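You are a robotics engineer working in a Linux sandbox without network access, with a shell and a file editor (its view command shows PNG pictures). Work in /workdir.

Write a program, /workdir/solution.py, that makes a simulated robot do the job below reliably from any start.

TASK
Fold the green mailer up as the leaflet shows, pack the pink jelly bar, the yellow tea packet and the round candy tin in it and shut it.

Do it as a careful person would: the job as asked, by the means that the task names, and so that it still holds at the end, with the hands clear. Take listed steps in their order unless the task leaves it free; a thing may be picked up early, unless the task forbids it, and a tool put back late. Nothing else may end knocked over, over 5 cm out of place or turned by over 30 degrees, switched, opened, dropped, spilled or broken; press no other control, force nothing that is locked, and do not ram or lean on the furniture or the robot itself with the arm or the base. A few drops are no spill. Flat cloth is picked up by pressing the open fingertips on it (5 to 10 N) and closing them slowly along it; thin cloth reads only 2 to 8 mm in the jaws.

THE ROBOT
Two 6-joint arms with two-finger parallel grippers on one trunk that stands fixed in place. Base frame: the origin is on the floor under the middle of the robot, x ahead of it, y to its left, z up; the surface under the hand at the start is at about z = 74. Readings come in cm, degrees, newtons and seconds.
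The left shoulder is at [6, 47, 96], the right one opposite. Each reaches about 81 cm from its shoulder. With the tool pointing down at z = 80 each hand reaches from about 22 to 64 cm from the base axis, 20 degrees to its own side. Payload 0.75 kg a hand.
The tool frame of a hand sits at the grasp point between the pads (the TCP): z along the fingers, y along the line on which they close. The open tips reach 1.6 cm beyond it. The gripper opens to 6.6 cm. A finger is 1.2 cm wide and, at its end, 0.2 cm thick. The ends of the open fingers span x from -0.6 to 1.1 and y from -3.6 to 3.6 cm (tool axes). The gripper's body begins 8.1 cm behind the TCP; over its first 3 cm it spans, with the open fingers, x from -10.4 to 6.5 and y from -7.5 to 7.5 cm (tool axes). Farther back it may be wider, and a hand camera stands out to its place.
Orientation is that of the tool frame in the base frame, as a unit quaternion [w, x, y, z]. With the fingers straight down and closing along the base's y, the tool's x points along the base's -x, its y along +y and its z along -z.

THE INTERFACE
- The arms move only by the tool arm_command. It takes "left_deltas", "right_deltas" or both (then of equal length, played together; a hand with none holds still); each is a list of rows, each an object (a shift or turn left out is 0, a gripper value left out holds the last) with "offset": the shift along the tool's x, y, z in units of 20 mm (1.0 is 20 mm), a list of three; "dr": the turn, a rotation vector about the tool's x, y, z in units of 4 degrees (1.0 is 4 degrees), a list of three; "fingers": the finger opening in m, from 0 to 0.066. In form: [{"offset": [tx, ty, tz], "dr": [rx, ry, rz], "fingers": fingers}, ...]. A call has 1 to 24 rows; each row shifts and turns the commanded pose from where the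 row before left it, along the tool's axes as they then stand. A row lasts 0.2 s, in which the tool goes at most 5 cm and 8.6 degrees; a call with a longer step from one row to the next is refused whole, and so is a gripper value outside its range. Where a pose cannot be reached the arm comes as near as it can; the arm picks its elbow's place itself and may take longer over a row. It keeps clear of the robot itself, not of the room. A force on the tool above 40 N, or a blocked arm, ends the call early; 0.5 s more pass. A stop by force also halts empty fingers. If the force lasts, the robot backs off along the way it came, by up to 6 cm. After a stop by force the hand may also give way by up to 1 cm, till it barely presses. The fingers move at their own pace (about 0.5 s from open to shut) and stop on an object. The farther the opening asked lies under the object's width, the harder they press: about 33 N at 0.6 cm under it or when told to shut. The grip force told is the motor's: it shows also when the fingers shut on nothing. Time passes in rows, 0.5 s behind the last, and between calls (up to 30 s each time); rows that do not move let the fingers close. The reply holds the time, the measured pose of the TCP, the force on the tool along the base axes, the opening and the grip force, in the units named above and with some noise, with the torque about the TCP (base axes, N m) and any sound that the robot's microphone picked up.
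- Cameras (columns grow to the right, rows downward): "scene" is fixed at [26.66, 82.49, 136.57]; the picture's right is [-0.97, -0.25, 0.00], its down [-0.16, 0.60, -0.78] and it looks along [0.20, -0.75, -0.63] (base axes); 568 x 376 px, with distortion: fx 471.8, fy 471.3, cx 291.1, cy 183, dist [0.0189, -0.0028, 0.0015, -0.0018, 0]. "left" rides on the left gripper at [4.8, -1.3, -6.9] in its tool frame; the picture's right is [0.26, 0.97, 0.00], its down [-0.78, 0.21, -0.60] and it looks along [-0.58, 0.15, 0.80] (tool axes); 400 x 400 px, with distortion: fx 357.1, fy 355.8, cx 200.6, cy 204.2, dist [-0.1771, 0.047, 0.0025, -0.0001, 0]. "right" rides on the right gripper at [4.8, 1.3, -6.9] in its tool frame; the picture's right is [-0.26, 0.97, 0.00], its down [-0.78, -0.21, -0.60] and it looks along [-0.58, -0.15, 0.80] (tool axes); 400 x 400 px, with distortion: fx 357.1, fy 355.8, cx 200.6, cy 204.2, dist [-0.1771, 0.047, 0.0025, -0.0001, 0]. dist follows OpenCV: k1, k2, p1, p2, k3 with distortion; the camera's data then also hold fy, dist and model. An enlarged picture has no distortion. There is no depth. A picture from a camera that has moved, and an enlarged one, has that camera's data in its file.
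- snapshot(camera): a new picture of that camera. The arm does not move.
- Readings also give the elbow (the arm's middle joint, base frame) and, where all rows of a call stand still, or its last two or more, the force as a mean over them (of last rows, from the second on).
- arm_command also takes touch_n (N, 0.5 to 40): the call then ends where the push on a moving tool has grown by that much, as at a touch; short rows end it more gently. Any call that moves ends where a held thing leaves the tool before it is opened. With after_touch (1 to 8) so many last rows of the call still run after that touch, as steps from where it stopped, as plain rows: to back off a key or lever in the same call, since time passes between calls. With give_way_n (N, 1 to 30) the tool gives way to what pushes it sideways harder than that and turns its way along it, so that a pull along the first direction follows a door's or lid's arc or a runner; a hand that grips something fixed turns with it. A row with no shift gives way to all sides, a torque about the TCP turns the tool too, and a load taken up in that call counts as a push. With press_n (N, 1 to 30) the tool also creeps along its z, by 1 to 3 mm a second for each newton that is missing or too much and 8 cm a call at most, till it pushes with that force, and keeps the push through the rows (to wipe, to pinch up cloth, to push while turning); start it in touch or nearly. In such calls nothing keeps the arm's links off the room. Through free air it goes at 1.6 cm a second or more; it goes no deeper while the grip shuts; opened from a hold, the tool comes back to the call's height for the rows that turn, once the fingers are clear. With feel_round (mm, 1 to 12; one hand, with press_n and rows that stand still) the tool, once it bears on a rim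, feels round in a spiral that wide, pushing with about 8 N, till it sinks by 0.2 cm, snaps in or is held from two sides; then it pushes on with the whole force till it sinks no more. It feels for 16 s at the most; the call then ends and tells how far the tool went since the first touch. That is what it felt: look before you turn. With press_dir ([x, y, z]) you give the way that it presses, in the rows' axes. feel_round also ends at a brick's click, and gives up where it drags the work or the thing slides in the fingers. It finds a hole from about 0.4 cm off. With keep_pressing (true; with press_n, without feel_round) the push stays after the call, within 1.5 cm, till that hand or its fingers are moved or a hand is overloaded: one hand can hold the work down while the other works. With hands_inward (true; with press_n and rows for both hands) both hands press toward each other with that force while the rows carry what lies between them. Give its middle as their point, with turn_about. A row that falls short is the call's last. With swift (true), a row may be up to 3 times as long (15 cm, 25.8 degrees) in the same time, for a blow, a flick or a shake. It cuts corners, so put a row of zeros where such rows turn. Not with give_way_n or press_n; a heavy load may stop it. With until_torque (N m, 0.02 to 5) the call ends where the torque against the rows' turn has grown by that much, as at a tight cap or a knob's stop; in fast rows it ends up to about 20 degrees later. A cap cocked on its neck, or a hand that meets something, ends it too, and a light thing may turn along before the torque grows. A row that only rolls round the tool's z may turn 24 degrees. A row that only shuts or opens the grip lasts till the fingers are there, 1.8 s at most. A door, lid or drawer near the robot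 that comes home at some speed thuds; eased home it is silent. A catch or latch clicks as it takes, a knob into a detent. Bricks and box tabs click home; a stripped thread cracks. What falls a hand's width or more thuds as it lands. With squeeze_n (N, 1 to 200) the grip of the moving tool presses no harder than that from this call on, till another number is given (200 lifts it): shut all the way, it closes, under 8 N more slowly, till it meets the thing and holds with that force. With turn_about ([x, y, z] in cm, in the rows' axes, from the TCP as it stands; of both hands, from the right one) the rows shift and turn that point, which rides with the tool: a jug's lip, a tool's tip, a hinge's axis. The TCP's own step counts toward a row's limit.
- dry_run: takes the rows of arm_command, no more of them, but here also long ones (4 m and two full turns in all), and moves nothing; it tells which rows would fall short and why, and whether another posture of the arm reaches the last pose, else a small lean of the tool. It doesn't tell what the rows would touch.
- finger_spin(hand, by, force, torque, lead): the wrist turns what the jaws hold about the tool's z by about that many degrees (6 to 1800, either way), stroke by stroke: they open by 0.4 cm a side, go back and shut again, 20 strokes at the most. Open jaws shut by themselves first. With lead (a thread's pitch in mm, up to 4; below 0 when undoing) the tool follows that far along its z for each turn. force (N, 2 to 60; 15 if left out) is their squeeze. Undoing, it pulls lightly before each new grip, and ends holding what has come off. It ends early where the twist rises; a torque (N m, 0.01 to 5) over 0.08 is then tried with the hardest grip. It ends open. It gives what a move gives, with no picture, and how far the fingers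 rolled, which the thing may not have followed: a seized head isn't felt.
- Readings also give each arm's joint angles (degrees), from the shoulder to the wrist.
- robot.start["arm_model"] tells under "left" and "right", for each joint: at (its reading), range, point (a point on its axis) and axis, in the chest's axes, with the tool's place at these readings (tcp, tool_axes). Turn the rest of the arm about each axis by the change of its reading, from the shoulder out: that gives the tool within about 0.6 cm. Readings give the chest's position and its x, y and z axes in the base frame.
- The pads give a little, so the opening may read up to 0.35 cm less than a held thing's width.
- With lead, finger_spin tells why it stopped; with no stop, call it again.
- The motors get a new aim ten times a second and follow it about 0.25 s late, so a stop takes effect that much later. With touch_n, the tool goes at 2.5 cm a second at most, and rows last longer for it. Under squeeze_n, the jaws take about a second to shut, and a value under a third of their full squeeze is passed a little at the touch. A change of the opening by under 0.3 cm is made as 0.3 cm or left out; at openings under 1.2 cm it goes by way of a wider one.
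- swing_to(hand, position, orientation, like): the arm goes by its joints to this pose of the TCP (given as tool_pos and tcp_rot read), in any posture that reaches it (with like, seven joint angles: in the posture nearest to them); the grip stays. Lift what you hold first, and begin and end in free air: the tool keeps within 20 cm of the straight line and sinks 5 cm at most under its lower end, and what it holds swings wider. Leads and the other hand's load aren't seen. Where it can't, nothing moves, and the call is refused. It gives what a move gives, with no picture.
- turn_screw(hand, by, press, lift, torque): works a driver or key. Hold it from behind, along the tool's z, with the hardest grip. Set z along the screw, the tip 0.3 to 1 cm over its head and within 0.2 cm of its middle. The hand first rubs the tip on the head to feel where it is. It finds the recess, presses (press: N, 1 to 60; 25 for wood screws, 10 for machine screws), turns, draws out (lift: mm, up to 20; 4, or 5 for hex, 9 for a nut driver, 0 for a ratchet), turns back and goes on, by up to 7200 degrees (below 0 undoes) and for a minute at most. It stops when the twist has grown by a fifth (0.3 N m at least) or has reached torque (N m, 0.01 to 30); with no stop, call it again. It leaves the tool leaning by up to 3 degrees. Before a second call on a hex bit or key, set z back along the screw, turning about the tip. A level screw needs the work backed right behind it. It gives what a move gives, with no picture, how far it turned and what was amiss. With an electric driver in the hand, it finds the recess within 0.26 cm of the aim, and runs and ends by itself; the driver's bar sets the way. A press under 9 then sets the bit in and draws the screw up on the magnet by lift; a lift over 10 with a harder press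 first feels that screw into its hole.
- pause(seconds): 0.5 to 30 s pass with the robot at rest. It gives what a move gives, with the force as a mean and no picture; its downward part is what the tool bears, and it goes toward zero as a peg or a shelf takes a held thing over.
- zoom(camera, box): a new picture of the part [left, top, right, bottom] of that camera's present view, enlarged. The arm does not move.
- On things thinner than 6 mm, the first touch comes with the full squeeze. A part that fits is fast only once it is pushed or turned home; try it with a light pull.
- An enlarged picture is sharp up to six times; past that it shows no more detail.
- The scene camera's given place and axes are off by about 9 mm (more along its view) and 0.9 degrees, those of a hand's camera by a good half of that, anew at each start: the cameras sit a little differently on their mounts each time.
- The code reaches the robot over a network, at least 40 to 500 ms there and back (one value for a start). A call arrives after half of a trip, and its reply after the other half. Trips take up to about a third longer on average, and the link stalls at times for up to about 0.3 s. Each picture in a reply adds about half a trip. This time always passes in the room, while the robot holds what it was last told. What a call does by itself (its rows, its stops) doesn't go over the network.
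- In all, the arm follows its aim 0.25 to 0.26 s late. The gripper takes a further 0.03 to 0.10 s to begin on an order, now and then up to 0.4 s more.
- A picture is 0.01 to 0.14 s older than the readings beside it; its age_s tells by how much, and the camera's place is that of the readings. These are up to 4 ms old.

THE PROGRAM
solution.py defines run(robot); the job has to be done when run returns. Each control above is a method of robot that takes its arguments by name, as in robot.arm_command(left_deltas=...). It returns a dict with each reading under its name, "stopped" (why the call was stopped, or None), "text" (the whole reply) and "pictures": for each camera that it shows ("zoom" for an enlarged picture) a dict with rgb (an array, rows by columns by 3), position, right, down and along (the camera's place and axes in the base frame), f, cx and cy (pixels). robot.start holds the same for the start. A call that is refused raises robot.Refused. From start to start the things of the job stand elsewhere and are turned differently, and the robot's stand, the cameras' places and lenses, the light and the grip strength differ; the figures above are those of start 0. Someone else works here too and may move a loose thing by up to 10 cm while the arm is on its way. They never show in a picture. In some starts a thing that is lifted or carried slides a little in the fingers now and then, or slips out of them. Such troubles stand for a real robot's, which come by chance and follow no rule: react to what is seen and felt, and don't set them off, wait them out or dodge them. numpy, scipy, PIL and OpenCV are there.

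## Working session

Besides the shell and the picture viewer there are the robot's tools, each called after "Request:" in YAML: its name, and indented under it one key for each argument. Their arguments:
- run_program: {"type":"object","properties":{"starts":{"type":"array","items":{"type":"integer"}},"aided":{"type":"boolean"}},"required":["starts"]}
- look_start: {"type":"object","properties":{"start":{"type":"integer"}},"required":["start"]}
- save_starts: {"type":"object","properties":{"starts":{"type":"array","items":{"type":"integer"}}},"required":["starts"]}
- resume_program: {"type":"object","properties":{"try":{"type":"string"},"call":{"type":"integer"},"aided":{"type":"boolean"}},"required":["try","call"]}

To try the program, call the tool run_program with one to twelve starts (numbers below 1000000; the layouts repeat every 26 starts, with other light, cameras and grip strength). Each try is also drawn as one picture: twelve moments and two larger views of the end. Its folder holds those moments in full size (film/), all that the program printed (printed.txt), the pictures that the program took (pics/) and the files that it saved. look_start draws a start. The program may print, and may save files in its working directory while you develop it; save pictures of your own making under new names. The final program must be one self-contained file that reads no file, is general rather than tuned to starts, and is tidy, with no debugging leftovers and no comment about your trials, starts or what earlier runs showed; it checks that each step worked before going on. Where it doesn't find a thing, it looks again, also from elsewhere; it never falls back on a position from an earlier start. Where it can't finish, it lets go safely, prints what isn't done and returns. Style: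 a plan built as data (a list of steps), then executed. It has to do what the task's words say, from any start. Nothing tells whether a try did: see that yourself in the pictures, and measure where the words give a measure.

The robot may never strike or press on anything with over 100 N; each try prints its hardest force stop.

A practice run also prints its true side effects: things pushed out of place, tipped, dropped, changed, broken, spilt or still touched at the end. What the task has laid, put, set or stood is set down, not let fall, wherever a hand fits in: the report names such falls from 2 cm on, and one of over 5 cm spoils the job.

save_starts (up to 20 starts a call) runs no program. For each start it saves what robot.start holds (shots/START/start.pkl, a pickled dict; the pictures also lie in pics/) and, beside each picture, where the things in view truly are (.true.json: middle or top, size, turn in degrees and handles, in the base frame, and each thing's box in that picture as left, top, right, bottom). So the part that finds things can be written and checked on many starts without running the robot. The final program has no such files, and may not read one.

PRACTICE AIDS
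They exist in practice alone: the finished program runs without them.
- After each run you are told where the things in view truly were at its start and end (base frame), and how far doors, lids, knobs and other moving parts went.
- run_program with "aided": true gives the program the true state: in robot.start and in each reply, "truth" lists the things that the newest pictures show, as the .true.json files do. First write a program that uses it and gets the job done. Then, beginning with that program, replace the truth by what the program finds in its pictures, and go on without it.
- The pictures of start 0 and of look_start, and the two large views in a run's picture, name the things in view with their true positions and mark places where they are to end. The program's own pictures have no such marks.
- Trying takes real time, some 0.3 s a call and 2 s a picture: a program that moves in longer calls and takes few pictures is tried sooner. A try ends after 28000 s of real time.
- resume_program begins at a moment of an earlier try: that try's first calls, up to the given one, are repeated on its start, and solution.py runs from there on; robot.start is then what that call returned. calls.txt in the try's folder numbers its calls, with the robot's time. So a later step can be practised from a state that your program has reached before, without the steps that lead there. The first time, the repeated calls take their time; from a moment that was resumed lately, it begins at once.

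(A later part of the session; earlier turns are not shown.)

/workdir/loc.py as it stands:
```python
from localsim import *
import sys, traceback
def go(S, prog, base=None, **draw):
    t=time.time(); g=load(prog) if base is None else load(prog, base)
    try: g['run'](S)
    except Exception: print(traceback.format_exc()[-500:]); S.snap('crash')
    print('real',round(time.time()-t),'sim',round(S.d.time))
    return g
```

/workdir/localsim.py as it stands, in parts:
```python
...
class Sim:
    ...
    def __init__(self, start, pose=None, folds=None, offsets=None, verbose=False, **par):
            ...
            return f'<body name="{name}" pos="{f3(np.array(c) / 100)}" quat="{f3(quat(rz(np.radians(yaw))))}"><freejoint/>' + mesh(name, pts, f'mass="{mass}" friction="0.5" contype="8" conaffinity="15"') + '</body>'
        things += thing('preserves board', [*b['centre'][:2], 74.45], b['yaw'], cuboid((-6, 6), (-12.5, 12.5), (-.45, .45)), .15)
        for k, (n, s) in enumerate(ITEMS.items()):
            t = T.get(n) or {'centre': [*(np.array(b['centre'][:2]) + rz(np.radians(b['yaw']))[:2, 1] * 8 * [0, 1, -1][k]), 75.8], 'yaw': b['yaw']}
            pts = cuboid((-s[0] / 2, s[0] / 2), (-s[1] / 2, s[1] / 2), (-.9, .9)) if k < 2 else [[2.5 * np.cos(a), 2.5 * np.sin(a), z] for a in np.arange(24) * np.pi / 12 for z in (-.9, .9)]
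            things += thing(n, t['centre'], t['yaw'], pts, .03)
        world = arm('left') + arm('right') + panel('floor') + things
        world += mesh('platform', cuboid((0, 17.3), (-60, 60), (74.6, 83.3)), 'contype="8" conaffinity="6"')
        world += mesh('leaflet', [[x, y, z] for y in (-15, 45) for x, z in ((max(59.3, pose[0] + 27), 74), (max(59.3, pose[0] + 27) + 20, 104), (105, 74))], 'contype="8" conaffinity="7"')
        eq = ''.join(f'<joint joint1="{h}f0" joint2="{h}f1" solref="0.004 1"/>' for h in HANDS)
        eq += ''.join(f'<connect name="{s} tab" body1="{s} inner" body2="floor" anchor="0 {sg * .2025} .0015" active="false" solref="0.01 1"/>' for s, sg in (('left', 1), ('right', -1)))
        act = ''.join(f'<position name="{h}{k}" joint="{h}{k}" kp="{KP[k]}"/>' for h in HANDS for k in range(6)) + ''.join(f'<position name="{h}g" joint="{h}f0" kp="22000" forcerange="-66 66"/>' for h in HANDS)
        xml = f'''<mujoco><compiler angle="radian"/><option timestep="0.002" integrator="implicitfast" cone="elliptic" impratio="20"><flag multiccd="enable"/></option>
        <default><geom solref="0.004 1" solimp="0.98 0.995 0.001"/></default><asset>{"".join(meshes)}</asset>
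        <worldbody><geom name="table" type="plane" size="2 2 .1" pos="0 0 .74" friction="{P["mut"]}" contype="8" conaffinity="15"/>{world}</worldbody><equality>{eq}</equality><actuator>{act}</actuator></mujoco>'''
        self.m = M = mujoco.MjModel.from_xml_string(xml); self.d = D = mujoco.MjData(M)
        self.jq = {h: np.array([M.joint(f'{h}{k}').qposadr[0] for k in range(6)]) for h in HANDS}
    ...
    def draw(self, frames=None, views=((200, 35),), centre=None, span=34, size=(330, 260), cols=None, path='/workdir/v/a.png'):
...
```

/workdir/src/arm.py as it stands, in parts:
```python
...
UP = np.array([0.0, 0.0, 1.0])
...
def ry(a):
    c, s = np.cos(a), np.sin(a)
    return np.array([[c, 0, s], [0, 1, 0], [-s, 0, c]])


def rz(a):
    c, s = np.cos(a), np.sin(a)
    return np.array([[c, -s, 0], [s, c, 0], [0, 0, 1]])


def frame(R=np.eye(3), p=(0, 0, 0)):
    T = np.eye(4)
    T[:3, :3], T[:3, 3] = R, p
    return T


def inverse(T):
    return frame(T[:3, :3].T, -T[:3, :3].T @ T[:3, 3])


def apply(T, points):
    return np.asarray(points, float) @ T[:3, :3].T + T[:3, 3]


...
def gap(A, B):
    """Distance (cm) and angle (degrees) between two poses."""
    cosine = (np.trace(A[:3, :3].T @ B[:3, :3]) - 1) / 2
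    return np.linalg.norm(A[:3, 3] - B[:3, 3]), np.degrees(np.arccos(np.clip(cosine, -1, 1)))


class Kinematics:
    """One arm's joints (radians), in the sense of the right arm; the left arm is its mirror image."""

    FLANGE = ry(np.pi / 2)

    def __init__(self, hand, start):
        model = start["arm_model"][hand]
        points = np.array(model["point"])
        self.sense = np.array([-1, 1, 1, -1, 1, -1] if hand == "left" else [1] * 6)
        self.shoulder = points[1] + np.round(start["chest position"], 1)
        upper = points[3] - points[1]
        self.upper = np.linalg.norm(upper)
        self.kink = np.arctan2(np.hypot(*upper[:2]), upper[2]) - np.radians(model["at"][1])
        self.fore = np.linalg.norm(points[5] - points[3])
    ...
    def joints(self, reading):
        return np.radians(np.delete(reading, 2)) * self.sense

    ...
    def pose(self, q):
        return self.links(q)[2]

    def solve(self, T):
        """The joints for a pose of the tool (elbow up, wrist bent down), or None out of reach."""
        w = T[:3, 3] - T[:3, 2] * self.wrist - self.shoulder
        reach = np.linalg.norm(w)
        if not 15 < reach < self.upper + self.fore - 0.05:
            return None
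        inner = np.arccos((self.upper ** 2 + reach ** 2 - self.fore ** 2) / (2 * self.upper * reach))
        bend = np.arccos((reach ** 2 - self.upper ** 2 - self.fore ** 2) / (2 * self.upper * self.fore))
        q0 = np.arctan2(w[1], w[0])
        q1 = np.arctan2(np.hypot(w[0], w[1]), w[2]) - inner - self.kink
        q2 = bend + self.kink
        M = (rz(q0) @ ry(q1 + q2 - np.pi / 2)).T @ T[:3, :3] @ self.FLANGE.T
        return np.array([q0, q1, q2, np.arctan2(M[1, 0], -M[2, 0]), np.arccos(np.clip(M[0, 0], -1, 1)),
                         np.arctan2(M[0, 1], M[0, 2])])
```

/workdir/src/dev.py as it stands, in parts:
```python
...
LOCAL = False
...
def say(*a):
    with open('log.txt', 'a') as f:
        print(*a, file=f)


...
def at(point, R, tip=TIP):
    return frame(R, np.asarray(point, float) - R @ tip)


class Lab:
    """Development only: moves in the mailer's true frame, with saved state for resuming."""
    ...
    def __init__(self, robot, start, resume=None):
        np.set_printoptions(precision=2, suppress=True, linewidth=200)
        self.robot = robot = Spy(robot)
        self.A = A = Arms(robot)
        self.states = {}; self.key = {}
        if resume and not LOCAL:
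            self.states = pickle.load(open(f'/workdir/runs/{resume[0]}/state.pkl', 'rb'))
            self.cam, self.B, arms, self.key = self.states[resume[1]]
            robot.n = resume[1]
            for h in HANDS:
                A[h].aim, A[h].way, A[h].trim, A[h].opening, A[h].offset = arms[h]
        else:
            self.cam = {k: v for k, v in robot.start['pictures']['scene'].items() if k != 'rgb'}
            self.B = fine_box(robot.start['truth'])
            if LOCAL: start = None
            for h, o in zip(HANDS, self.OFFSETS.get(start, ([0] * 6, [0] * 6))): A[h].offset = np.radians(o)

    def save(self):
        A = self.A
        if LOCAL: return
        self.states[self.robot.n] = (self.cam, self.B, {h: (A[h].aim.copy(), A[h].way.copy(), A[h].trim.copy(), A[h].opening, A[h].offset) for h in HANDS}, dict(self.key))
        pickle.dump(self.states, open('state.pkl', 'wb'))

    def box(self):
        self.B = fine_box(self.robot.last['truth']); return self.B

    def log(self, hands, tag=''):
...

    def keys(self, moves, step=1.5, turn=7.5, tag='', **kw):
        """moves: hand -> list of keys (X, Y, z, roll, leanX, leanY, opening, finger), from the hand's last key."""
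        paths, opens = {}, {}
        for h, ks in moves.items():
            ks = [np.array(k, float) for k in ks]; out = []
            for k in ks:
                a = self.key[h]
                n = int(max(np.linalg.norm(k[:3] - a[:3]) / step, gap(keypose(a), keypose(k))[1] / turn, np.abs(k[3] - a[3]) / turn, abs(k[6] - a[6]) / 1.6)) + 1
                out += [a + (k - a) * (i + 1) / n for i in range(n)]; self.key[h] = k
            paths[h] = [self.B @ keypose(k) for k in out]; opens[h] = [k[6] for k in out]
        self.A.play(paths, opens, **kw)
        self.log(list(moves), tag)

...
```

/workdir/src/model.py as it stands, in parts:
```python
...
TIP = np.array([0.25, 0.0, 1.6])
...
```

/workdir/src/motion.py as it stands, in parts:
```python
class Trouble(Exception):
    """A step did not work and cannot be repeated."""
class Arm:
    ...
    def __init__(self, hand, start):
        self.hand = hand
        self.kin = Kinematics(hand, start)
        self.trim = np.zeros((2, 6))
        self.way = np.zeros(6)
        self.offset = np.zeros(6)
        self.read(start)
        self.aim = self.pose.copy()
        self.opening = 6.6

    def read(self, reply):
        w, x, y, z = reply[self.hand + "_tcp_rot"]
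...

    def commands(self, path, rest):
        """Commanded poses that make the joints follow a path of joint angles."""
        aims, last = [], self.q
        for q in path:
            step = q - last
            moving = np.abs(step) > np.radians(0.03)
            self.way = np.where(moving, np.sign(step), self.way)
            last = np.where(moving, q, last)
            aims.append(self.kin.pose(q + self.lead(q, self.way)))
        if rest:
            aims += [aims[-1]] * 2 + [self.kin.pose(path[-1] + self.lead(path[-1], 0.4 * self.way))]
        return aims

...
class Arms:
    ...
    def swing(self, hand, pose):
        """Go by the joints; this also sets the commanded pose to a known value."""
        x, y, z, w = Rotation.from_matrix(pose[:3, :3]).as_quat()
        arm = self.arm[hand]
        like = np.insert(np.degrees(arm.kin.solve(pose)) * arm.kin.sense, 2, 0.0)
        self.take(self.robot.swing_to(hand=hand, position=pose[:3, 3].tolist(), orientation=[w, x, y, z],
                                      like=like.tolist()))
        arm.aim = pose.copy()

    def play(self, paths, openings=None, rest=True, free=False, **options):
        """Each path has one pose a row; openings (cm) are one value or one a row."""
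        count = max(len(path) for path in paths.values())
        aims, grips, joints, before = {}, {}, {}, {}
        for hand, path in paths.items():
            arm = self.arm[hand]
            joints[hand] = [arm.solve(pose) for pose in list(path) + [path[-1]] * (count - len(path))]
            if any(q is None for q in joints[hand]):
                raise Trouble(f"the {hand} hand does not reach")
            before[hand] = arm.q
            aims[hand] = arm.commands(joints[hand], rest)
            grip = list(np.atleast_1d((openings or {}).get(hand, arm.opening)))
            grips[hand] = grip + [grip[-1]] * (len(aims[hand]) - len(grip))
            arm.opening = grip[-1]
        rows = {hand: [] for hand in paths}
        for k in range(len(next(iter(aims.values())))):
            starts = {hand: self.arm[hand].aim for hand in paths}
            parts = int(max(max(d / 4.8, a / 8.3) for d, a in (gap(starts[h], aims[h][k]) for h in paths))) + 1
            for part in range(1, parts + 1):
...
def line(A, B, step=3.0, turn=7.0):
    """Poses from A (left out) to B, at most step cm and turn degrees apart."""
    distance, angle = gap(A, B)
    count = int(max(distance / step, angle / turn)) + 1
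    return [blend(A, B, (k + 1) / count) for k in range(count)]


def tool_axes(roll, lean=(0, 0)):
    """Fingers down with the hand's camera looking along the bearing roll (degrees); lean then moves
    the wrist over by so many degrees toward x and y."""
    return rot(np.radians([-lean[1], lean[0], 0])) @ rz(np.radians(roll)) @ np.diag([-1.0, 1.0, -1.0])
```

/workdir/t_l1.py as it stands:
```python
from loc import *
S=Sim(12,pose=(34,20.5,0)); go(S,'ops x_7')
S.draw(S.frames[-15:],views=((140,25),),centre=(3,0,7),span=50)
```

```bash
cd /workdir
python3 - <<'E'
s=open('/workdir/src/arm.py').read()
s=s.replace('''    def solve(self, T):''','''    def give(self, q, point, force):
        """How far the soft joints' aims must lie ahead for the tool to push with this force at this point."""
        local = apply(inverse(self.pose(q)), point)
        levers = np.array([apply(self.pose(q + 1e-4 * step), local) - point for step in np.eye(6)]) / 1e-4
        return levers @ force / 100 / self.STIFFNESS

    def solve(self, T):''').replace('''    FLANGE = ry(np.pi / 2)
''','''    FLANGE = ry(np.pi / 2)
    STIFFNESS = np.array([150, 265, 227, 30, 37, 10.4])
''')
open('/workdir/src/arm.py','w').write(s)
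s=open('/workdir/src/motion.py').read()
s=s.replace("def play(self, paths, openings=None, rest=True, free=False, **options):","def play(self, paths, openings=None, pushes=None, rest=True, free=False, **options):")
s=s.replace('''            before[hand] = arm.q
''','''            for k, (point, force) in enumerate((pushes or {}).get(hand, [])):
                if np.any(force):
                    joints[hand][k] = joints[hand][k] + arm.kin.give(joints[hand][k] + arm.offset, point, force)
            joints[hand][len(path):] = [joints[hand][len(path) - 1]] * (count - len(path))
            before[hand] = arm.q if arm.goal is None else arm.goal
            arm.goal = joints[hand][-1]
''').replace("aims[hand] = arm.commands(joints[hand], rest)","aims[hand] = arm.commands(before[hand], joints[hand], rest)").replace("def commands(self, path, rest):","def commands(self, last, path, rest):").replace("aims, last = [], self.q","aims = []")
s=s.replace("        self.opening = 6.6\n","        self.opening = 6.6\n        self.goal = None\n").replace("        arm.aim = pose.copy()\n","        arm.aim, arm.goal = pose.copy(), None\n")
open('/workdir/src/motion.py','w').write(s)
s=open('/workdir/src/dev.py').read()
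s=s.replace("A[h].aim, A[h].way, A[h].trim, A[h].opening, A[h].offset = arms[h]","A[h].aim, A[h].way, A[h].trim, A[h].opening, A[h].offset, A[h].goal = arms[h]").replace("A[h].opening, A[h].offset) for h","A[h].opening, A[h].offset, A[h].goal) for h")
i=s.index("    def keys(self"); 
s=s[:i]+'''    def keys(self, moves, step=1.5, turn=7.5, tag='', grip=None, **kw):
        """moves: hand -> list of keys (X, Y, z, roll, leanX, leanY, opening, finger, press), from the hand's last key."""
        paths, opens, pushes = {}, {}, {}
        for h, ks in moves.items():
            out = []
            for k in map(full, ks):
                a = self.key[h]
                n = int(max(np.linalg.norm(k[:3] - a[:3]) / step, gap(keypose(a), keypose(k))[1] / turn, np.abs(k[3] - a[3]) / turn, abs(k[6] - a[6]) / 1.6, abs(k[8] - a[8]) / 7)) + 1
                out += [a + (k - a) * (i + 1) / n for i in range(n)]; self.key[h] = k
            paths[h] = [self.B @ keypose(k) for k in out]; opens[h] = [k[6] for k in out] if grip is None else grip
            pushes[h] = [(apply(self.B, k[:3]), -UP * k[8]) for k in out]
        self.A.play(paths, opens, pushes, **kw)
        self.log(list(moves), tag)

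    def travel(self, goals, tag='to', lift=0):
        paths, opens = {}, {}
        for h, k in goals.items():
            arm = self.A[h]; k = full(k); self.key[h] = k
            T1 = self.B @ keypose(k); q0 = arm.q + arm.offset; q1 = arm.kin.solve(T1)
            if q1 is None: raise Trouble(f'{h} cannot reach {k}')
            T0 = arm.kin.pose(q0); fine = [arm.kin.pose(q0 + (q1 - q0) * t) for t in np.linspace(0, 1, 21)]
            g = np.array([gap(a, b) for a, b in zip(fine, fine[1:])])
            n = int(max(g[:, 0].max() * 20 / 4, g[:, 1].max() * 20 / 7.8, lift)) + 2
            paths[h] = []
            for t in (np.arange(n) + 1) / n:
                R = arm.kin.pose(q0 + (q1 - q0) * t)[:3, :3]
                paths[h].append(frame(R, T0[:3, 3] + (T1[:3, 3] - T0[:3, 3]) * t + UP * lift * abs(np.sin(np.pi * t)) ** .7 * (t < 1)))
            opens[h] = k[6]
            if LOCAL and np.abs(q1[[3, 5]]).max() > 2.8: say('near limit', h, np.degrees(q1))
        self.A.play(paths, opens, free=True)
        self.log(list(goals), tag)


def full(k):
    return np.r_[np.array(k, float), np.zeros(9 - len(k))]


def keypose(k):
    return at(k[:3], tool_axes(k[3], k[4:6]), TIP + [0, k[7] * k[6] / 2, 0])


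def mirror(k, s):
    return full(k) * [1, s, 1, s, 1, s, 1, s, 1]
'''
open('/workdir/src/dev.py','w').write(s)
E
cat > src/ops.py <<'E'


def arc(centre, r, a):
    return centre[0] + r * np.cos(np.radians(a)), centre[1] + r * np.sin(np.radians(a))


def lever(L, pivot, roll, finger, inward, top=50, press=16):
    h = 'left'; A = L.A
    def K(z, tau, w, shift=0, f=0): return [*(np.array(pivot) - np.array(inward) * shift), z, roll, inward[0] * tau, inward[1] * tau, w, finger, f]
    L.box()
    L.travel({h: K(2.0, -2, 6.6)})
    L.keys({h: [K(0.3, -2, 6.6), K(0.3, -2, 6.6, 0, press)]}, step=0.8, tag='down')
    L.keys({h: [K(0.3, -2, 6.6, 0, press + 0.3 * i) for i in range(5)]}, grip=3.5, rest=False, squeeze_n=9, tag='squeeze')
    w = A[h].width
    L.key[h] = full(K(0.3, -2, w, (6.6 - w) / 2, press))
    L.keys({h: [K(0.3, top, w, (6.6 - w) / 2, press)]}, turn=5, grip=3.5, rest=False, tag='tilt')
    L.keys({h: [K(1.0, top, 6.6), K(5, top - 10, 6.6)]}, step=1.5, tag='off', squeeze_n=200)


def drag(L, goal):
    h = 'left'
    L.box()
    L.travel({h: [5, 2, 2.5, -90, 0, 0, 6.6, 0]})
    L.keys({h: [[5, 2, 0.3, -90, 0, 0, 6.6, 0], [5, 2, 0.3, -90, 0, 0, 6.6, 0, 8]]}, step=0.8, tag='down')
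    G = frame(rz(np.radians(goal[2])), [goal[0], goal[1], 74]); T = keypose(L.key[h])
    path = line(L.B @ T, G @ T, 1.2, 4)
    L.A.play({h: path}, None, {h: [(apply(P, TIP), -8 * UP) for P in path]}); L.log([h], 'drag')
    L.B = G
    L.keys({h: [[5, 2, 4, -90, 0, 0, 6.6, 0]]}, tag='up')


def over(k, z=2.5):
    k = full(k); k[2] += z; k[8] = 0
    return k


def lid_up(L):
    L.box()
    tip = [-9.3, -4, 0.3, 0, 0, -38, 0, 0, 6]
    lid = lambda Y, r, a: [arc((5.15, 0.15), r, a)[0], Y, arc((5.15, 0.15), r, a)[1], -100, 10, 58, 0, 0]
    L.travel({'right': over(tip, 4.5), 'left': lid(16, 10, 16)}, lift=4)
    L.keys({'right': [over(tip, 0), tip]}, step=1, tag='tip')
    L.keys({'left': [lid(5.5, 10, 16)]}, step=2, tag='under')
    floor = [0, -5, 0.3, 0, 0, -38, 0, 0, 12]
    L.keys({'right': [over(tip, 5), over(floor, 5), over(floor, 0), floor]}, step=1.5, tag='hold')
    L.keys({'left': [lid(5.5, 10, a) for a in range(30, 76, 15)]}, step=2, tag='lift')
    L.keys({'left': [lid(5.5, 10, a) for a in (55, 30)] + [lid(16, 10, 28)]}, step=3, tag='back')


def front_over(L):
    L.box()
    fr = lambda r, a: [arc((-5.15, 0.15), r, 180 - a)[0], 3, arc((-5.15, 0.15), r, 180 - a)[1], -90, -15, 25, 5.5, -1]
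    L.travel({'left': [-11.5, 3, 8, -90, -15, 25, 5.5, -1]}, lift=6)
    L.keys({'left': [[-11.5, 3, 1.0, -90, -15, 25, 5.5, -1]]}, step=1.5, tag='down')
    L.keys({'left': [fr(4.5, a) for a in range(25, 91, 15)]}, step=1.2, tag='front 90')
    L.keys({'left': [fr(4.5, a) for a in range(100, 171, 14)]}, step=1.2, tag='front 180')
    L.keys({'left': [fr(4.5, 140), fr(5, 100), fr(7, 80), [-5, 5, 12, -90, -15, 25, 5.5, -1]]}, step=2, tag='off')
E
cat > src/x_7.py <<'E'
def run(robot):
    L = Lab(robot, 6)
    lever(L, (-4.55, 3.5), -90, 1, (1, 0))
    lid_up(L)
    front_over(L)
E
timeout 550 python3 t_l1.py
```

```text
1 4.3 to l [-4.53  3.5   2.08] [-11.12   3.49   1.84] w6.60/0 [0 0 0] [34.0, 20.5, 74.15] -90.0 t0   
Traceback (most recent call last):
  File "/workdir/loc.py", line 5, in go
    try: g['run'](S)
         ~~~~~~~~^^^
  File "prog", line 739, in run
  File "prog", line 691, in lever
  File "prog", line 648, in keys
  File "prog", line 245, in play
Trouble: a hand fell short

real 1 sim 6
```

```bash
cd /workdir; cat t_lay.py t_top.py; python3 t_lay.py
```

```text
from devlib import *
for s in range(26):
    st=pickle.load(open(f'shots/{s}/start.pkl','rb'))
    T={}
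    for c in ('left','right','scene'):
        for t in json.load(open(f'shots/{s}/pics/000_{c}.true.json'))['things']: T[t['name']]=t
    m=T['green mailer']; b=T.get('preserves board')
    if b is None: b=T.get('pink jelly bar') or T.get('round candy tin') or T.get('yellow tea packet')
    if b is None: print(s,m['centre'],m['yaw']+90,'no board'); continue
    a=np.radians(b['yaw']); C=np.array(b['centre'][:2])+np.array([[i*6,j*12.5] for i in(1,-1) for j in(1,-1)])@rz(a)[:2,:2].T
    it=[T[n] for n in('pink jelly bar','yellow tea packet','round candy tin') if n in T]
    print(s,'mailer',m['centre'][:2],int(m['yaw']+90),b['name'][:4],b['centre'][:2],int(b['yaw']),'ymax %.1f at x %.0f, x %.0f..%.0f'%(C[:,1].max(),C[C[:,1].argmax(),0],C[:,0].min(),C[:,0].max()),'cam',np.round(st['pictures']['scene']['position']),[n for n in T if 'mailer' not in n and n not in('pink jelly bar','yellow tea packet','round candy tin','preserves board')],[int(i['yaw']) for i in it])
print(st['arm_model']['left']['range'],st['arm_model']['right']['range'])
from devlib import *
import rect
ims=[]
for s in range(26):
    c=rect.load(f'shots/{s}/pics/000_scene.png')
    im=rect.rect(c,(0,0),0,(12,88),(-30,55),2.9,74.0).copy()
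    for x in range(20,88,10):
        cv2.line(im,(int((x-12)*2.9),0),(int((x-12)*2.9),6),(255,0,0),1)
    cv2.line(im,(int((60-12)*2.9),0),(int((60-12)*2.9),300),(255,255,0),1)
    cv2.line(im,(int((17.8-12)*2.9),0),(int((17.8-12)*2.9),300),(255,0,0),1)
    cv2.putText(im,str(s),(20,20),0,0.6,(255,0,0),2)
    ims.append(im)
sheet(ims,7)
0 mailer [44.8, 21.1] 12 pres [44.7, -14.3] -87 ymax -7.7 at x 57, x 32..57 cam [ 27.  82. 137.] [] [-87, -87, -87]
1 mailer [32.7, 6.1] -9 pres [41.0, -24.5] -90 ymax -18.5 at x 54, x 28..54 cam [ 34.  55. 150.] [] [-90, -90, -90]
2 mailer [36.0, 23.0] 5 pink [39.7, -14.1] -79 ymax -5.8 at x 51, x 26..53 cam [-46. -84. 191.] [] [-79, -79, -79]
3 mailer [37.0, 21.5] 11 pres [50.3, -9.2] 112 ymax 1.0 at x 60, x 36..64 cam [ 40.  83. 136.] [] [112, 112, 112]
4 mailer [38.6, 15.4] 12 pres [43.1, -19.2] -87 ymax -12.6 at x 55, x 30..56 cam [ 24.  69. 143.] [] [-87, -87, -87]
5 mailer [33.8, 18.4] 31 pres [33.8, -18.4] -167 ymax -4.9 at x 37, x 25..42 cam [ 27.  65. 151.] [] [-167, -167, -167]
6 mailer [32.1, 3.1] -8 pres [38.3, -24.0] -78 ymax -15.5 at x 49, x 25..52 cam [ 24.  69. 133.] [] [-78, -78, -78]
7 mailer [38.7, 10.1] 33 pres [44.1, -21.8] 93 ymax -15.2 at x 56, x 31..57 cam [ 31.  72. 132.] [] [93, 93, 93]
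8 mailer [39.0, 9.5] 17 pres [43.8, -27.6] -73 ymax -18.2 at x 54, x 30..58 cam [-10. -61. 182.] [] [-73, -73, -73]
9 mailer [32.5, 19.3] 6 pres [39.7, -17.4] 88 ymax -11.0 at x 27, x 27..52 cam [  2. 105. 149.] [] [88, 88, 88]
10 mailer [30.9, 19.2] -10 pres [36.5, -17.4] -93 ymax -10.8 at x 24, x 24..49 cam [-11. -36. 147.] [] [-93, -93, -93]
11 mailer [36.6, 8.9] 6 pres [42.0, -28.3] -12 ymax -14.8 at x 39, x 34..50 cam [ -9. -58. 188.] [] [-12, -12, -12]
12 mailer [32.1, 24.5] -4 pres [37.5, -12.6] -115 ymax -1.9 at x 29, x 24..51 cam [  4.  80. 131.] [] [-115, -115, -115]
13 mailer [33.6, 23.8] -39 pres [36.9, -11.6] -63 ymax -0.6 at x 45, x 23..51 cam [ 13.  84. 133.] [] [-63, -63, -63]
14 mailer [36.7, 11.2] 9 pink [44.5, -26.6] 71 ymax -16.9 at x 35, x 31..58 cam [ 15.  58. 147.] [] [71, 71, 71]
15 mailer [30.5, 4.7] -10 pres [36.0, -24.5] -90 ymax -18.5 at x 48, x 24..48 cam [ 18.  62. 136.] [] [-90, -90, -90]
16 mailer [27.4, 8.4] 30 pink [36.2, -24.4] -82 ymax -16.7 at x 48, x 23..49 cam [ 15.  69. 134.] [] [-82, -82, -82]
17 mailer [32.2, 21.2] 27 pres [39.4, -9.2] -85 ymax -2.1 at x 51, x 26..52 cam [ 16.  79. 137.] [] [-85, -85, -85]
18 mailer [36.3, 14.2] -10 pink [40.5, -18.9] -83 ymax -11.4 at x 52, x 27..54 cam [-24. 109. 196.] [] [-83, -83, -83]
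19 mailer [34.7, 3.8] 23 pres [35.3, -31.9] -109 ymax -22.2 at x 25, x 22..49 cam [ -9. -79. 176.] [] [-109, -109, -109]
20 mailer [28.5, 10.2] 1 pres [37.7, -22.1] -75 ymax -13.1 at x 48, x 24..51 cam [ 11.  68. 135.] [] [-75, -75, -75]
21 mailer [38.9, 12.0] 23 pres [41.0, -23.2] -107 ymax -13.8 at x 31, x 27..55 cam [ 32.  65. 146.] [] [-107, -107, -107]
22 mailer [29.1, 9.3] -32 pres [36.0, -19.5] -90 ymax -13.5 at x 48, x 24..48 cam [ -1. -39. 156.] [] [-90, -90, -90]
23 mailer [33.1, 18.1] -17 pres [36.1, -12.8] -66 ymax -2.2 at x 45, x 22..50 cam [  8.  96. 168.] [] [-66, -66, -66]
24 mailer [43.2, 17.4] 10 pres [46.0, -9.5] -90 ymax -3.5 at x 58, x 34..58 cam [-15. -41. 180.] [] [-90, -90, -90]
25 mailer [42.3, 19.7] -5 pres [51.5, -11.6] -74 ymax -2.4 at x 62, x 38..65 cam [ 20.  59. 155.] [] [-74, -74, -74]
[[-175.0, 175.0], [-104.0, 70.0], [0.0, 0.0], [2.0, 178.0], [-175.0, 175.0], [-105.0, 126.0], [-175.0, 175.0]] [[-175.0, 175.0], [-104.0, 70.0], [0.0, 0.0], [2.0, 178.0], [-175.0, 175.0], [-105.0, 126.0], [-175.0, 175.0]]
```

```bash
cd /workdir; python3 t_top.py
```

```text
(no output)
```

View /workdir/v/a.png

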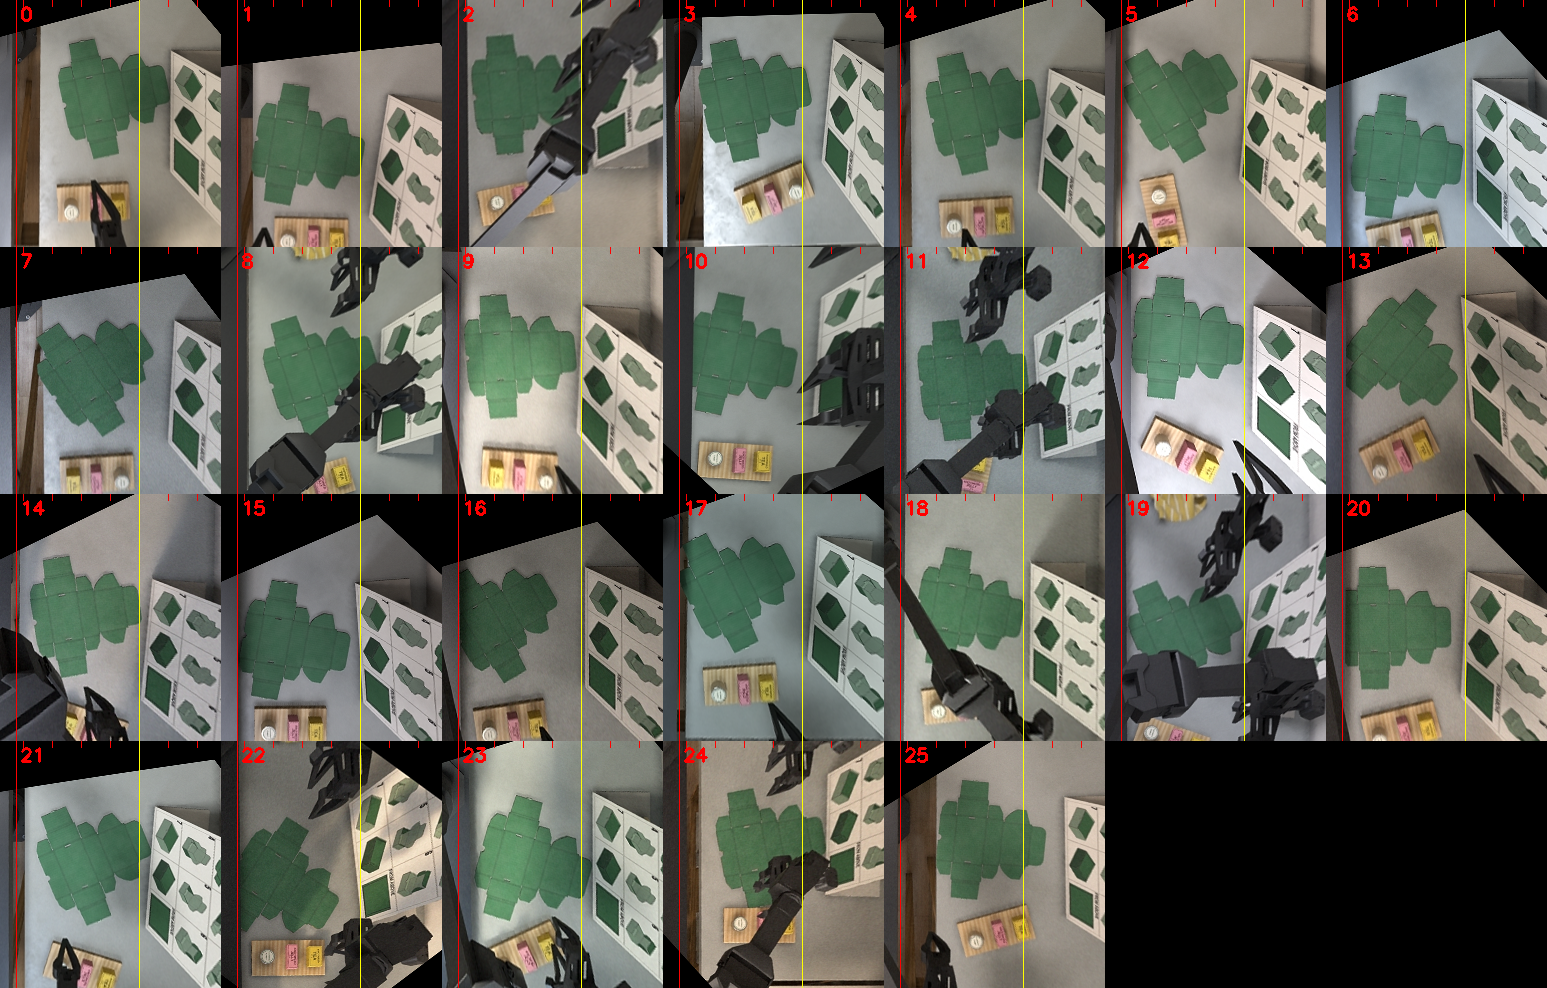

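```bash
cd /workdir; sed -i 's/(-4.55, 3.5)/(-4.55, 5)/' src/x_7.py; cat > t_l1.py <<'E'
from loc import *
S=Sim(12,pose=(33,20,-20)); go(S,'ops x_7')
S.draw(S.frames[-15:],views=((140,25),),centre=(3,0,7),span=50)
E
sed -i 's/max(59.3, pose\[0\] + 27)/max(59.3, pose[0] + 26.3)/g' localsim.py; timeout 550 python3 t_l1.py
```

```text
1 4.9 to l [-4.53  5.    2.08] [-11.13   4.99   1.84] w6.60/0 [0 0 0] [33.0, 20.0, 74.15] -110.0 t0   
2 7.5 down l [-4.73  5.08  0.28] [-11.33   5.07   0.1 ] w6.60/0 [ 0  0 16] [33.0, 20.0, 74.15] -110.0 t0  L.f0|floor:16 
3 9.4 squeeze l [-4.94  5.05  0.28] [-10.88   5.04   0.09] w5.94/9 [ 0  1 24] [32.87, 20.03, 74.15] -109.9 t0  L.f0|floor:24 L.f1|front:9 
4 12.4 tilt l [-5.56  5.03  0.46] [-7.82  5.03  3.06] w3.45/0 [-1  0  7] [32.93, 19.99, 74.15] -110.0 t0 fw=4 L.f0|floor:25 L.f0|front:21 L.f1|front:14 
5 15.0 off l [-4.51  4.98  5.1 ] [-9.58  4.98  9.33] w6.60/0 [0 0 0] [33.24, 19.85, 74.15] -110.1 t0 fw=6 L.f0|floor:1 L.f0|front:14 
Traceback (most recent call last):
  File "/workdir/loc.py", line 5, in go
    try: g['run'](S)
         ~~~~~~~~^^^
  File "prog", line 740, in run
  File "prog", line 720, in lid_up
  File "prog", line 666, in travel
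  File "prog", line 245, in play
Trouble: a hand fell short

real 4 sim 18
```

```bash
cd /workdir; cat > src/ops.py <<'E'


def arc(centre, r, a):
    return centre[0] + r * np.cos(np.radians(a)), centre[1] + r * np.sin(np.radians(a))


def over(k, z=2.5):
    k = full(k); k[2] += z; k[8] = 0
    return k


def drag(L, goal):
    h = 'left'
    L.box()
    k = [1, 2, 0.3, 0, 0, 0, 6.6, 0, 8]
    L.travel({h: over(k)})
    L.keys({h: [over(k, 0), k]}, step=0.8, tag='down')
    G = frame(rz(np.radians(goal[2])), [goal[0], goal[1], 74]); T = keypose(L.key[h])
    path = line(L.B @ T, G @ T, 1.2, 4)
    L.A.play({h: path}, None, {h: [(apply(P, TIP), -8 * UP) for P in path]}); L.log([h], 'drag')
    L.B = G
    L.keys({h: [over(k, 0), over(k)]}, tag='up')


def lever(L, X, edge, top=50, press=16):
    h = 'left'; A = L.A
    def K(z, tau, w, f=0): return [X, edge + 0.7 - 3.3 - w / 2, z, 0, 0, -tau, w, -1, f]
    L.box()
    L.travel({h: K(2.0, -2.4, 6.6)}, lift=2)
    L.keys({h: [K(0.3, -2.4, 6.6), K(0.3, -2.4, 6.6, press)]}, step=0.8, tag='down')
    L.keys({h: [K(0.3, -2.4, 6.6, press + 0.3 * i) for i in range(5)]}, grip=3.5, rest=False, squeeze_n=8, tag='squeeze')
    w = A[h].width
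    L.key[h] = full(K(0.3, -2.4, w, press))
    L.keys({h: [K(0.3, top, w, press)]}, turn=6, grip=3.5, rest=False, tag='tilt')
    L.keys({h: [K(1.0, top, 6.6), K(5, top - 10, 6.6)]}, step=1.5, tag='off', squeeze_n=200)


def wall(sign, r, a, Y, roll=0, lean=(0, 55), w=6.6, finger=1):
    X, z = arc((5.15, 0.15), r, a)
    return [sign * X, Y, z, roll, *lean, w, finger]


def lid_up(L):
    L.box()
    hold = [-3.5, -5, 0.3, 0, 0, -35, 0, 0, 18]
    lid = lambda Y, r, a: wall(1, r, a, Y, 15, (-14, 52))
    L.travel({'right': over(hold), 'left': over(lid(13.5, 11.3, 1))}, lift=3)
    L.keys({'right': [over(hold, 0), hold], 'left': [lid(13.5, 11.3, 1)]}, step=0.8, tag='hold')
    L.box()
    L.keys({'left': [lid(9.5, 11.3, 1), lid(8.2, 11.3, 2), lid(7.5, 11.3, 8), lid(5.7, 11, 18)]}, step=1, tag='under')
    L.keys({'left': [lid(5.7, 10.5, a) for a in (32, 48, 63)]}, step=2, tag='lift')
    L.keys({'left': [lid(5.7, 10.5, a) for a in (45, 25)] + [lid(14, 10.5, 20)]}, step=3, tag='back')
    hold2 = [2.5, -5, 0.3, 0, 0, -35, 0, 0, 20]
    L.keys({'right': [over(hold, 0), over(hold, 1.5), over(hold2, 1.5), over(hold2, 0), hold2]}, step=1.5, tag='hold')


def front_over(L):
    L.box()
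    fr = lambda Y, r, a, lean=55: wall(-1, r, a, Y, 0, (0, lean))
    L.travel({'left': over(fr(14, 3.3, 3))}, lift=3)
    L.keys({'left': [fr(14, 3.3, 3)]}, step=0.8, tag='down')
    L.keys({'left': [fr(10, 3.3, 3), fr(8.8, 3.6, 5), fr(8.1, 3.8, 20), fr(6.2, 4.2, 35)]}, step=0.8, tag='under')
    L.keys({'left': [fr(6, 4.2, a) for a in range(50, 96, 15)]}, step=1.2, tag='front 90')
    L.keys({'left': [fr(5, 4.2, a, 50) for a in range(110, 167, 14)]}, step=1.2, tag='front 180')
    L.keys({'left': [fr(5, 4.5, 130, 50), fr(5, 5, 90, 50), fr(5, 8, 80, 50), fr(12, 10, 90, 50)]}, step=2, tag='off')


def lid_over(L):
    hold = [2, -15.5, 0.3, 0, 0, -30, 0, 0, 22]
    lid = lambda Y, r, a, lean=60: wall(1, r, a, Y, 0, (0, lean), 0, 0)
    L.keys({'right': [over(L.key['right'], 0), over(L.key['right'], 2), over(hold, 2), over(hold, 0), hold]}, step=2, tag='hold')
    L.box()
    L.travel({'left': wall(1, 10, 18, 15, 15, (-14, 52), 0, 0)}, lift=3)
    L.keys({'left': [wall(1, 10, 18, 5, 15, (-14, 52), 0, 0)] + [lid(5, 10, a) for a in range(40, 101, 15)]}, step=2, tag='lid 100')
    L.keys({'left': [lid(5, 9, 115), lid(5, 8, 130, 55), lid(4, 6, 140, 50)]}, step=1.5, tag='lid 150')
    L.keys({'left': [lid(4, 5, 148, 45), lid(4, 4.8, 160, 42)]}, step=1, tag='lid 170')
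    L.keys({'left': [lid(4, 5, 140, 45), lid(5, 6, 110, 55), lid(5, 7, 80), lid(15, 7, 65)]}, step=2, tag='off')
    L.keys({'right': [over(hold, 0), over(hold, 8)]}, step=2, tag='off')
E
cat > src/x_7.py <<'E'
def run(robot):
    L = Lab(robot, 6)
    if not LOCAL: drag(L, (32.5, 20, -10))
    lever(L, -7.4, 12.5)
    lever(L, 16.7, 11.85, 42)
    lid_up(L)
    front_over(L)
    lid_over(L)
E
sed -i 's/pose=(33,20,-20)/pose=(32.5,20,-10)/' t_l1.py; timeout 550 python3 t_l1.py
```

```text
1 3.3 to l [-7.41 13.19  1.79] [-7.41  6.59  2.07] w6.60/0 [0 0 0] [32.5, 20.0, 74.15] -100.0 t0   
2 5.9 down l [-7.57 13.29  0.02] [-7.59  6.69  0.28] w6.61/0 [ 0  0 15] [32.5, 20.0, 74.15] -100.0 t0  L.f1|front:15 
3 7.8 squeeze l [-7.53 12.72  0.03] [-7.56  7.04  0.26] w5.68/8 [-1  0 23] [32.54, 20.2, 74.15] -100.1 t0  L.f0|lfront ear:7 L.f1|front:23 
4 10.4 tilt l [-7.53 10.    3.04] [-7.51  7.74  0.44] w3.44/0 [1 2 6] [32.62, 19.82, 74.15] -99.0 t0 lfe=11 L.f0|lfront ear:13 L.f1|front:25 
5 13.0 off l [-7.36 11.63  9.31] [-7.35  6.57  5.08] w6.60/0 [0 0 0] [32.68, 19.33, 74.15] -98.4 t0 lfe=11 L.f1|front:14 
6 16.2 to l [16.72 12.54  1.81] [16.72  5.95  2.08] w6.60/0 [0 0 0] [32.68, 19.33, 74.15] -98.4 t0 lfe=11  
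7 18.8 down l [16.58 12.58  0.01] [16.57  5.98  0.28] w6.60/0 [-1  0 19] [32.68, 19.33, 74.15] -98.4 t0 lfe=11 L.f0|table:10 L.f1|lid:15 
8 20.7 squeeze l [16.57 11.94  0.01] [16.57  6.17  0.27] w5.78/8 [-1  0 24] [32.69, 19.41, 74.15] -98.3 t0 lfe=11 L.f0|lwing:7 L.f0|table:4 L.f1|lid:22 
9 23.1 tilt l [16.61  9.58  2.68] [16.61  7.    0.42] w3.43/0 [ 1 -1 11] [32.69, 19.46, 74.15] -98.4 t0 lfe=11 llw=8 L.f0|lwing:11 L.f0|table:2 L.f1|lid:23 
10 25.7 off l [16.75 11.54  8.64] [16.76  5.94  5.15] w6.60/0 [0 0 0] [32.64, 19.14, 74.15] -98.9 t0 lfe=11 llw=8 L.f1|lid:16 
11 30.5 to r [-3.48 -4.96  2.94]  w0.00/20 [0 0 0] l [16.42 13.47  2.85] [17.42  9.72  8.18] w6.60/0 [0 0 0] [32.64, 19.14, 74.15] -98.9 t0 lfe=11 llw=8  
12 33.3 hold r [-3.52 -5.08  0.35]  w0.00/21 [ 0 -1 21] l [16.5  13.5   0.39] [17.5   9.74  5.72] w6.60/0 [0 0 0] [32.64, 19.15, 74.15] -98.9 t0 lfe=11 llw=8 R.f0|floor:20 R.f1|floor:8 
13 37.2 under l [16.01  6.47  3.35] [16.99  2.61  8.64] w6.62/1 [ 2  2 -1] [32.89, 18.94, 74.15] -100.9 t0 bw=17 lfe=11 llw=44 l=7 L.f0|lwing:4 R.f0|floor:19 R.f1|floor:12 
14 39.8 lift l [10.7   6.71  9.38] [11.57  2.79 14.65] w6.63/1 [4 5 1] [33.11, 18.72, 74.15] -102.9 t0 bw=65 lfe=11 llw=45 l=2 L.f0|lwing:16 L.f1|flap:5 L.f1|lid:4 R.f0|floor:17 R.f1|floor:11 
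15 42.6 back l [15.06 13.97  3.8 ] [16.06 10.22  9.13] w6.60/0 [0 0 0] [33.14, 18.69, 74.15] -103.1 t0 bw=28 lfe=11 llw=20 l=-1 L.f0|lwing:8 L.f1|flap:2 R.f0|floor:16 R.f1|floor:9 
16 47.0 hold r [ 2.49 -5.08  0.35]  w0.00/21 [ 0 -1 22] [33.14, 18.71, 74.15] -103.1 t0 bw=27 lfe=11 llw=20 l=-1 R.f0|floor:15 R.f1|floor:9 
17 49.8 to l [-8.39 13.97  2.85] [-8.39 10.19  8.27] w6.60/0 [0 0 0] [33.14, 18.71, 74.15] -103.1 t0 bw=27 lfe=11 llw=20 l=-1 R.f0|floor:14 R.f1|floor:8 
18 52.1 down l [-8.43 14.    0.34] [-8.44 10.21  5.74] w6.60/0 [0 0 0] [33.14, 18.71, 74.15] -103.1 t0 bw=27 lfe=11 llw=20 l=-1 R.f0|floor:14 R.f1|floor:8 
19 56.1 under l [-8.46  6.46  2.42] [-8.48  2.61  7.78] w6.61/0 [1 2 0] [33.08, 18.69, 74.15] -102.7 t0 bw=27 lfe=126 llw=20 l=-1 L.f0|lfront ear:7 R.f0|floor:19 R.f1|floor:13 
20 58.3 front 90 l [-4.75  5.98  4.38] [-4.76  2.2   9.79] w6.60/0 [0 0 0] [33.08, 18.69, 74.15] -102.6 t0 bw=27 lfe=64 llw=20 l=-1 L.f0|lfront ear:2 R.f0|floor:14 R.f1|floor:9 
21 60.9 front 180 l [-1.01  5.09  1.19] [-1.    0.84  6.24] w6.60/0 [0 0 0] [33.08, 18.69, 74.15] -102.6 t0 bw=27 lfe=64 llw=20 l=-1 R.f0|floor:14 R.f1|floor:8 
22 64.3 off l [-5.09 11.98 10.22] [-5.1   7.74 15.28] w6.60/0 [0 0 0] [33.09, 18.69, 74.15] -102.6 t0 bw=27 lfe=64 llw=20 l=-1 R.f0|floor:14 R.f1|floor:8 
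23 68.8 hold r [  1.92 -15.57   0.3 ]  w0.00/21 [-1 -2 22] [33.07, 18.54, 74.15] -102.9 t0 bw=27 lfe=64 llw=20 l=-1 riw=2 rwt=-2 R.f0|floor:14 R.f0|rinner:22 R.f1|floor:8 R.f1|rinner:18 
24 71.6 to l [14.67 15.01  3.26]  w0.00/20 [0 0 0] [33.09, 18.55, 74.13] -103.0 t0 bw=27 lfe=64 llw=20 l=-1 riw=2 rwt=-2 R.f0|rinner:25 R.f1|rinner:21 
25 76.4 lid 100 l [ 3.77  5.23 10.08]  w0.00/20 [1 1 0] [28.35, 18.06, 78.5] -87.6 t20 bw=49 lfe=64 llw=24 rbe=-2 rfe=2 riw=6 row=8 rwt=7 L.f1|back:4 L.f1|lwing:4 R.f0|rinner:31 R.f1|rinner:27 front|platform:4 rback ear|router:3 
26 79.0 lid 150 l [0.97 4.14 4.12]  w0.00/20 [2 1 0] [28.36, 18.45, 75.98] -87.7 t8 bw=88 fw=-2 lfe=64 llw=24 l=2 rbe=-5 rfe=1 riw=3 row=2 rwt=3 L.cam|lwing:5 L.f1|back:5 L.f1|lwing:8 L.f1|lid L.rail|lwing:9 R.f0|rinner:22 R.f1|rinner:19 front|platform:10 rback ear|router:8 
27 81.2 lid 170 l [0.98 4.37 1.84]  w0.00/20 [2 3 1] [28.33, 18.36, 75.64] -87.9 t7 bw=91 fw=3 lfe=64 llw=23 rbe=-8 rfe=1 riw=3 row=3 rwt=2 L.cam|lback ear:5 L.cam|lwing:5 L.f1|back:3 L.rail|lwing:1 L.rail|lid:6 R.f0|rinner:22 R.f1|rinner:19 front|platform:8 rback ear|router:13 
28 84.9 off l [ 8.15 14.98  6.53]  w0.00/20 [0 0 0] [28.32, 18.3, 74.15] -88.1 t0 bw=39 lfe=64 llw=20 riw=2 rwt=-2 L.cam|lback ear:4 L.cam|lwing:3 L.f1|back:3 L.f1|lwing L.rail|lwing:2 L.rail|lid:2 R.f0|rinner:25 R.f1|rinner:21 front|platform:6 rback ear|router:5 
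29 88.1 off r [  2.03 -15.44   8.48]  w0.00/20 [0 0 0] [28.39, 18.26, 74.15] -87.8 t0 bw=39 lfe=64 llw=20 l=-1 R.f0|rinner:14 R.f1|rinner:11 
real 21 sim 88
```

```bash
cd /workdir; python3 - <<'E'
s=open('src/ops.py').read()
s=s[:s.index("def lid_up")]+'''def rehold(L, h, k, height=1.5, tag='hold'):
    L.keys({h: [over(L.key[h], 0), over(L.key[h], height), over(k, height), over(k, 0), k]}, step=1.5, tag=tag)


def front_over(L):
    L.box()
    hold = [3.5, -4, 0.3, 90, 0, -38, 0, 0, 20]
    fr = lambda Y, r, a, lean=(4, 0), w=6.6, dz=0, f=0: np.array(wall(-1, r, a, Y, -90, (-lean[0], lean[1]), w, -1) + [f]) + [0, 0, dz, 0, 0, 0, 0, 0, 0]
    start = [-11.6, 5, 0, -90, -4, 0, 6.6, -1, 2]
    L.travel({'right': over(hold), 'left': over(start)}, lift=3)
    L.keys({'right': [over(hold, 0), hold], 'left': [over(start, 0), start]}, step=0.8, tag='hold')
    L.keys({'left': [fr(5, 4.9, 0, dz=-0.15, f=1)]}, step=0.4, tag='in')
    L.keys({'left': [fr(5, 5.0, a, dz=-0.2) for a in range(8, 57, 8)]}, step=0.7, tag='flick')
    L.keys({'left': [[-11.3, 5, 4.5, -90, -4, 0, 6.6, -1], [-11.3, 5, 1.2, -90, -4, 0, 6.6, -1]]}, step=1.2, tag='off')
    L.keys({'left': [[-10, 5, 1.2, -90, -4, 0, 6.6, -1], [-9, 5, 2.3, -90, -4, 0, 6.6, -1], [-7.5, 5, 3.3, -90, -4, 5, 6.6, -1], fr(5, 4, 90, (4, 15), 5)]}, step=1.2, tag='front 90')
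    L.keys({'left': [fr(5, 4.2, a, (4, 22), 3.5) for a in range(104, 165, 15)]}, step=1.2, tag='front 180')
    L.keys({'left': [fr(5, 4.5, 130, (4, 22), 3.5), fr(5, 5, 95, (4, 22), 3.5), fr(5, 8, 85, (4, 22), 3.5), fr(10, 10, 90, (4, 22), 3.5)]}, step=2, tag='off')


def lid_up(L):
    L.box()
    rehold(L, 'right', [-2.8, -6, 0.3, 90, 0, -35, 0, 0, 18])
    lid = lambda Y, r, a, roll=15: wall(1, r, a, Y, roll, (-14 if roll > 0 else 0, 54))
    low = lambda Y: [16.7, Y, 0, 15, -14, 54, 6.6, 1, 2]
    L.travel({'left': over(low(13.5))}, lift=4)
    L.keys({'left': [over(low(13.5), 0), low(13.5)]}, step=0.8, tag='down')
    L.box()
    L.keys({'left': [low(6)]}, step=1, tag='under')
    L.keys({'left': [lid(5.5, 11.3, 8), lid(5.5, 11, 18, 1)] + [lid(5.5, 10.5, a, 20 - a) for a in (32, 48, 63, 78, 94)]}, step=2, tag='lift')
    L.keys({'left': [lid(5.5, 10.5, a, 20 - a) for a in (75, 55, 38)] + [lid(18, 10.5, 38, -18)]}, step=3, tag='back')


def lid_over(L):
    hold = [0, -15, 0.3, 90, 0, -25, 6.6, 0, 25]
    lid = lambda Y, r, a, lean: wall(1, r, a, Y, -45, lean, 0, 0)
    L.keys({'right': [over(L.key['right'], 0), over(L.key['right'], 1.5), [0, -15, 2.5, 90, 0, -35, 0, 0], over(hold), over(hold, 0), hold]}, step=2, tag='hold')
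    L.box()
    L.travel({'left': lid(15, 10, 30, (30, 50))}, lift=3)
    L.keys({'left': [lid(5, 10, 30, (30, 50))] + [lid(5, 10, a, (35, 45)) for a in range(45, 106, 15)]}, step=2, tag='lid 100')
    L.keys({'left': [lid(4, 9, 118, (35, 35)), lid(3, 7.5, 130, (35, 25)), lid(2, 5.5, 140, (35, 15))]}, step=1.5, tag='lid 150')
    L.keys({'left': [lid(2, 5, 150, (30, 10)), lid(2, 4.8, 162, (25, 10))]}, step=1, tag='lid 170')
    L.keys({'left': [lid(2, 5, 140, (35, 15)), lid(3, 6, 110, (35, 35)), lid(5, 7, 80, (35, 45)), lid(15, 7, 65, (30, 50))]}, step=2, tag='off')
    L.keys({'right': [over(hold, 0), over(hold, 8)]}, step=2, tag='off')
'''
open('src/ops.py','w').write(s)
E
cat > src/x_7.py <<'E'
def run(robot):
    L = Lab(robot, 6)
    if not LOCAL:
        drag(L, (33, 20, -15))
        lever(L, 16.7, 11.85, 42)
    front_over(L)
    lid_up(L)
    lid_over(L)
E
cat > t_l1.py <<'E'
from loc import *
S=Sim(12,pose=(33,20,-15),folds={'left wing':48}); go(S,'ops x_7')
S.draw(S.frames[-15:],views=((140,25),),centre=(3,0,7),span=50)
E
timeout 550 python3 t_l1.py
```

```text
1 4.7 to r [ 3.51 -3.96  2.96]  w0.00/20 [0 0 0] l [-5.01  5.01  3.03] [-11.59   5.     2.57] w6.60/0 [0 0 0] [33.0, 20.0, 74.15] -105.0 t0 llw=21  
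Traceback (most recent call last):
  File "/workdir/loc.py", line 5, in go
    try: g['run'](S)
         ~~~~~~~~^^^
  File "prog", line 770, in run
  File "prog", line 732, in front_over
  File "prog", line 648, in keys
  File "prog", line 245, in play
Trouble: a hand fell short

real 1 sim 6
```

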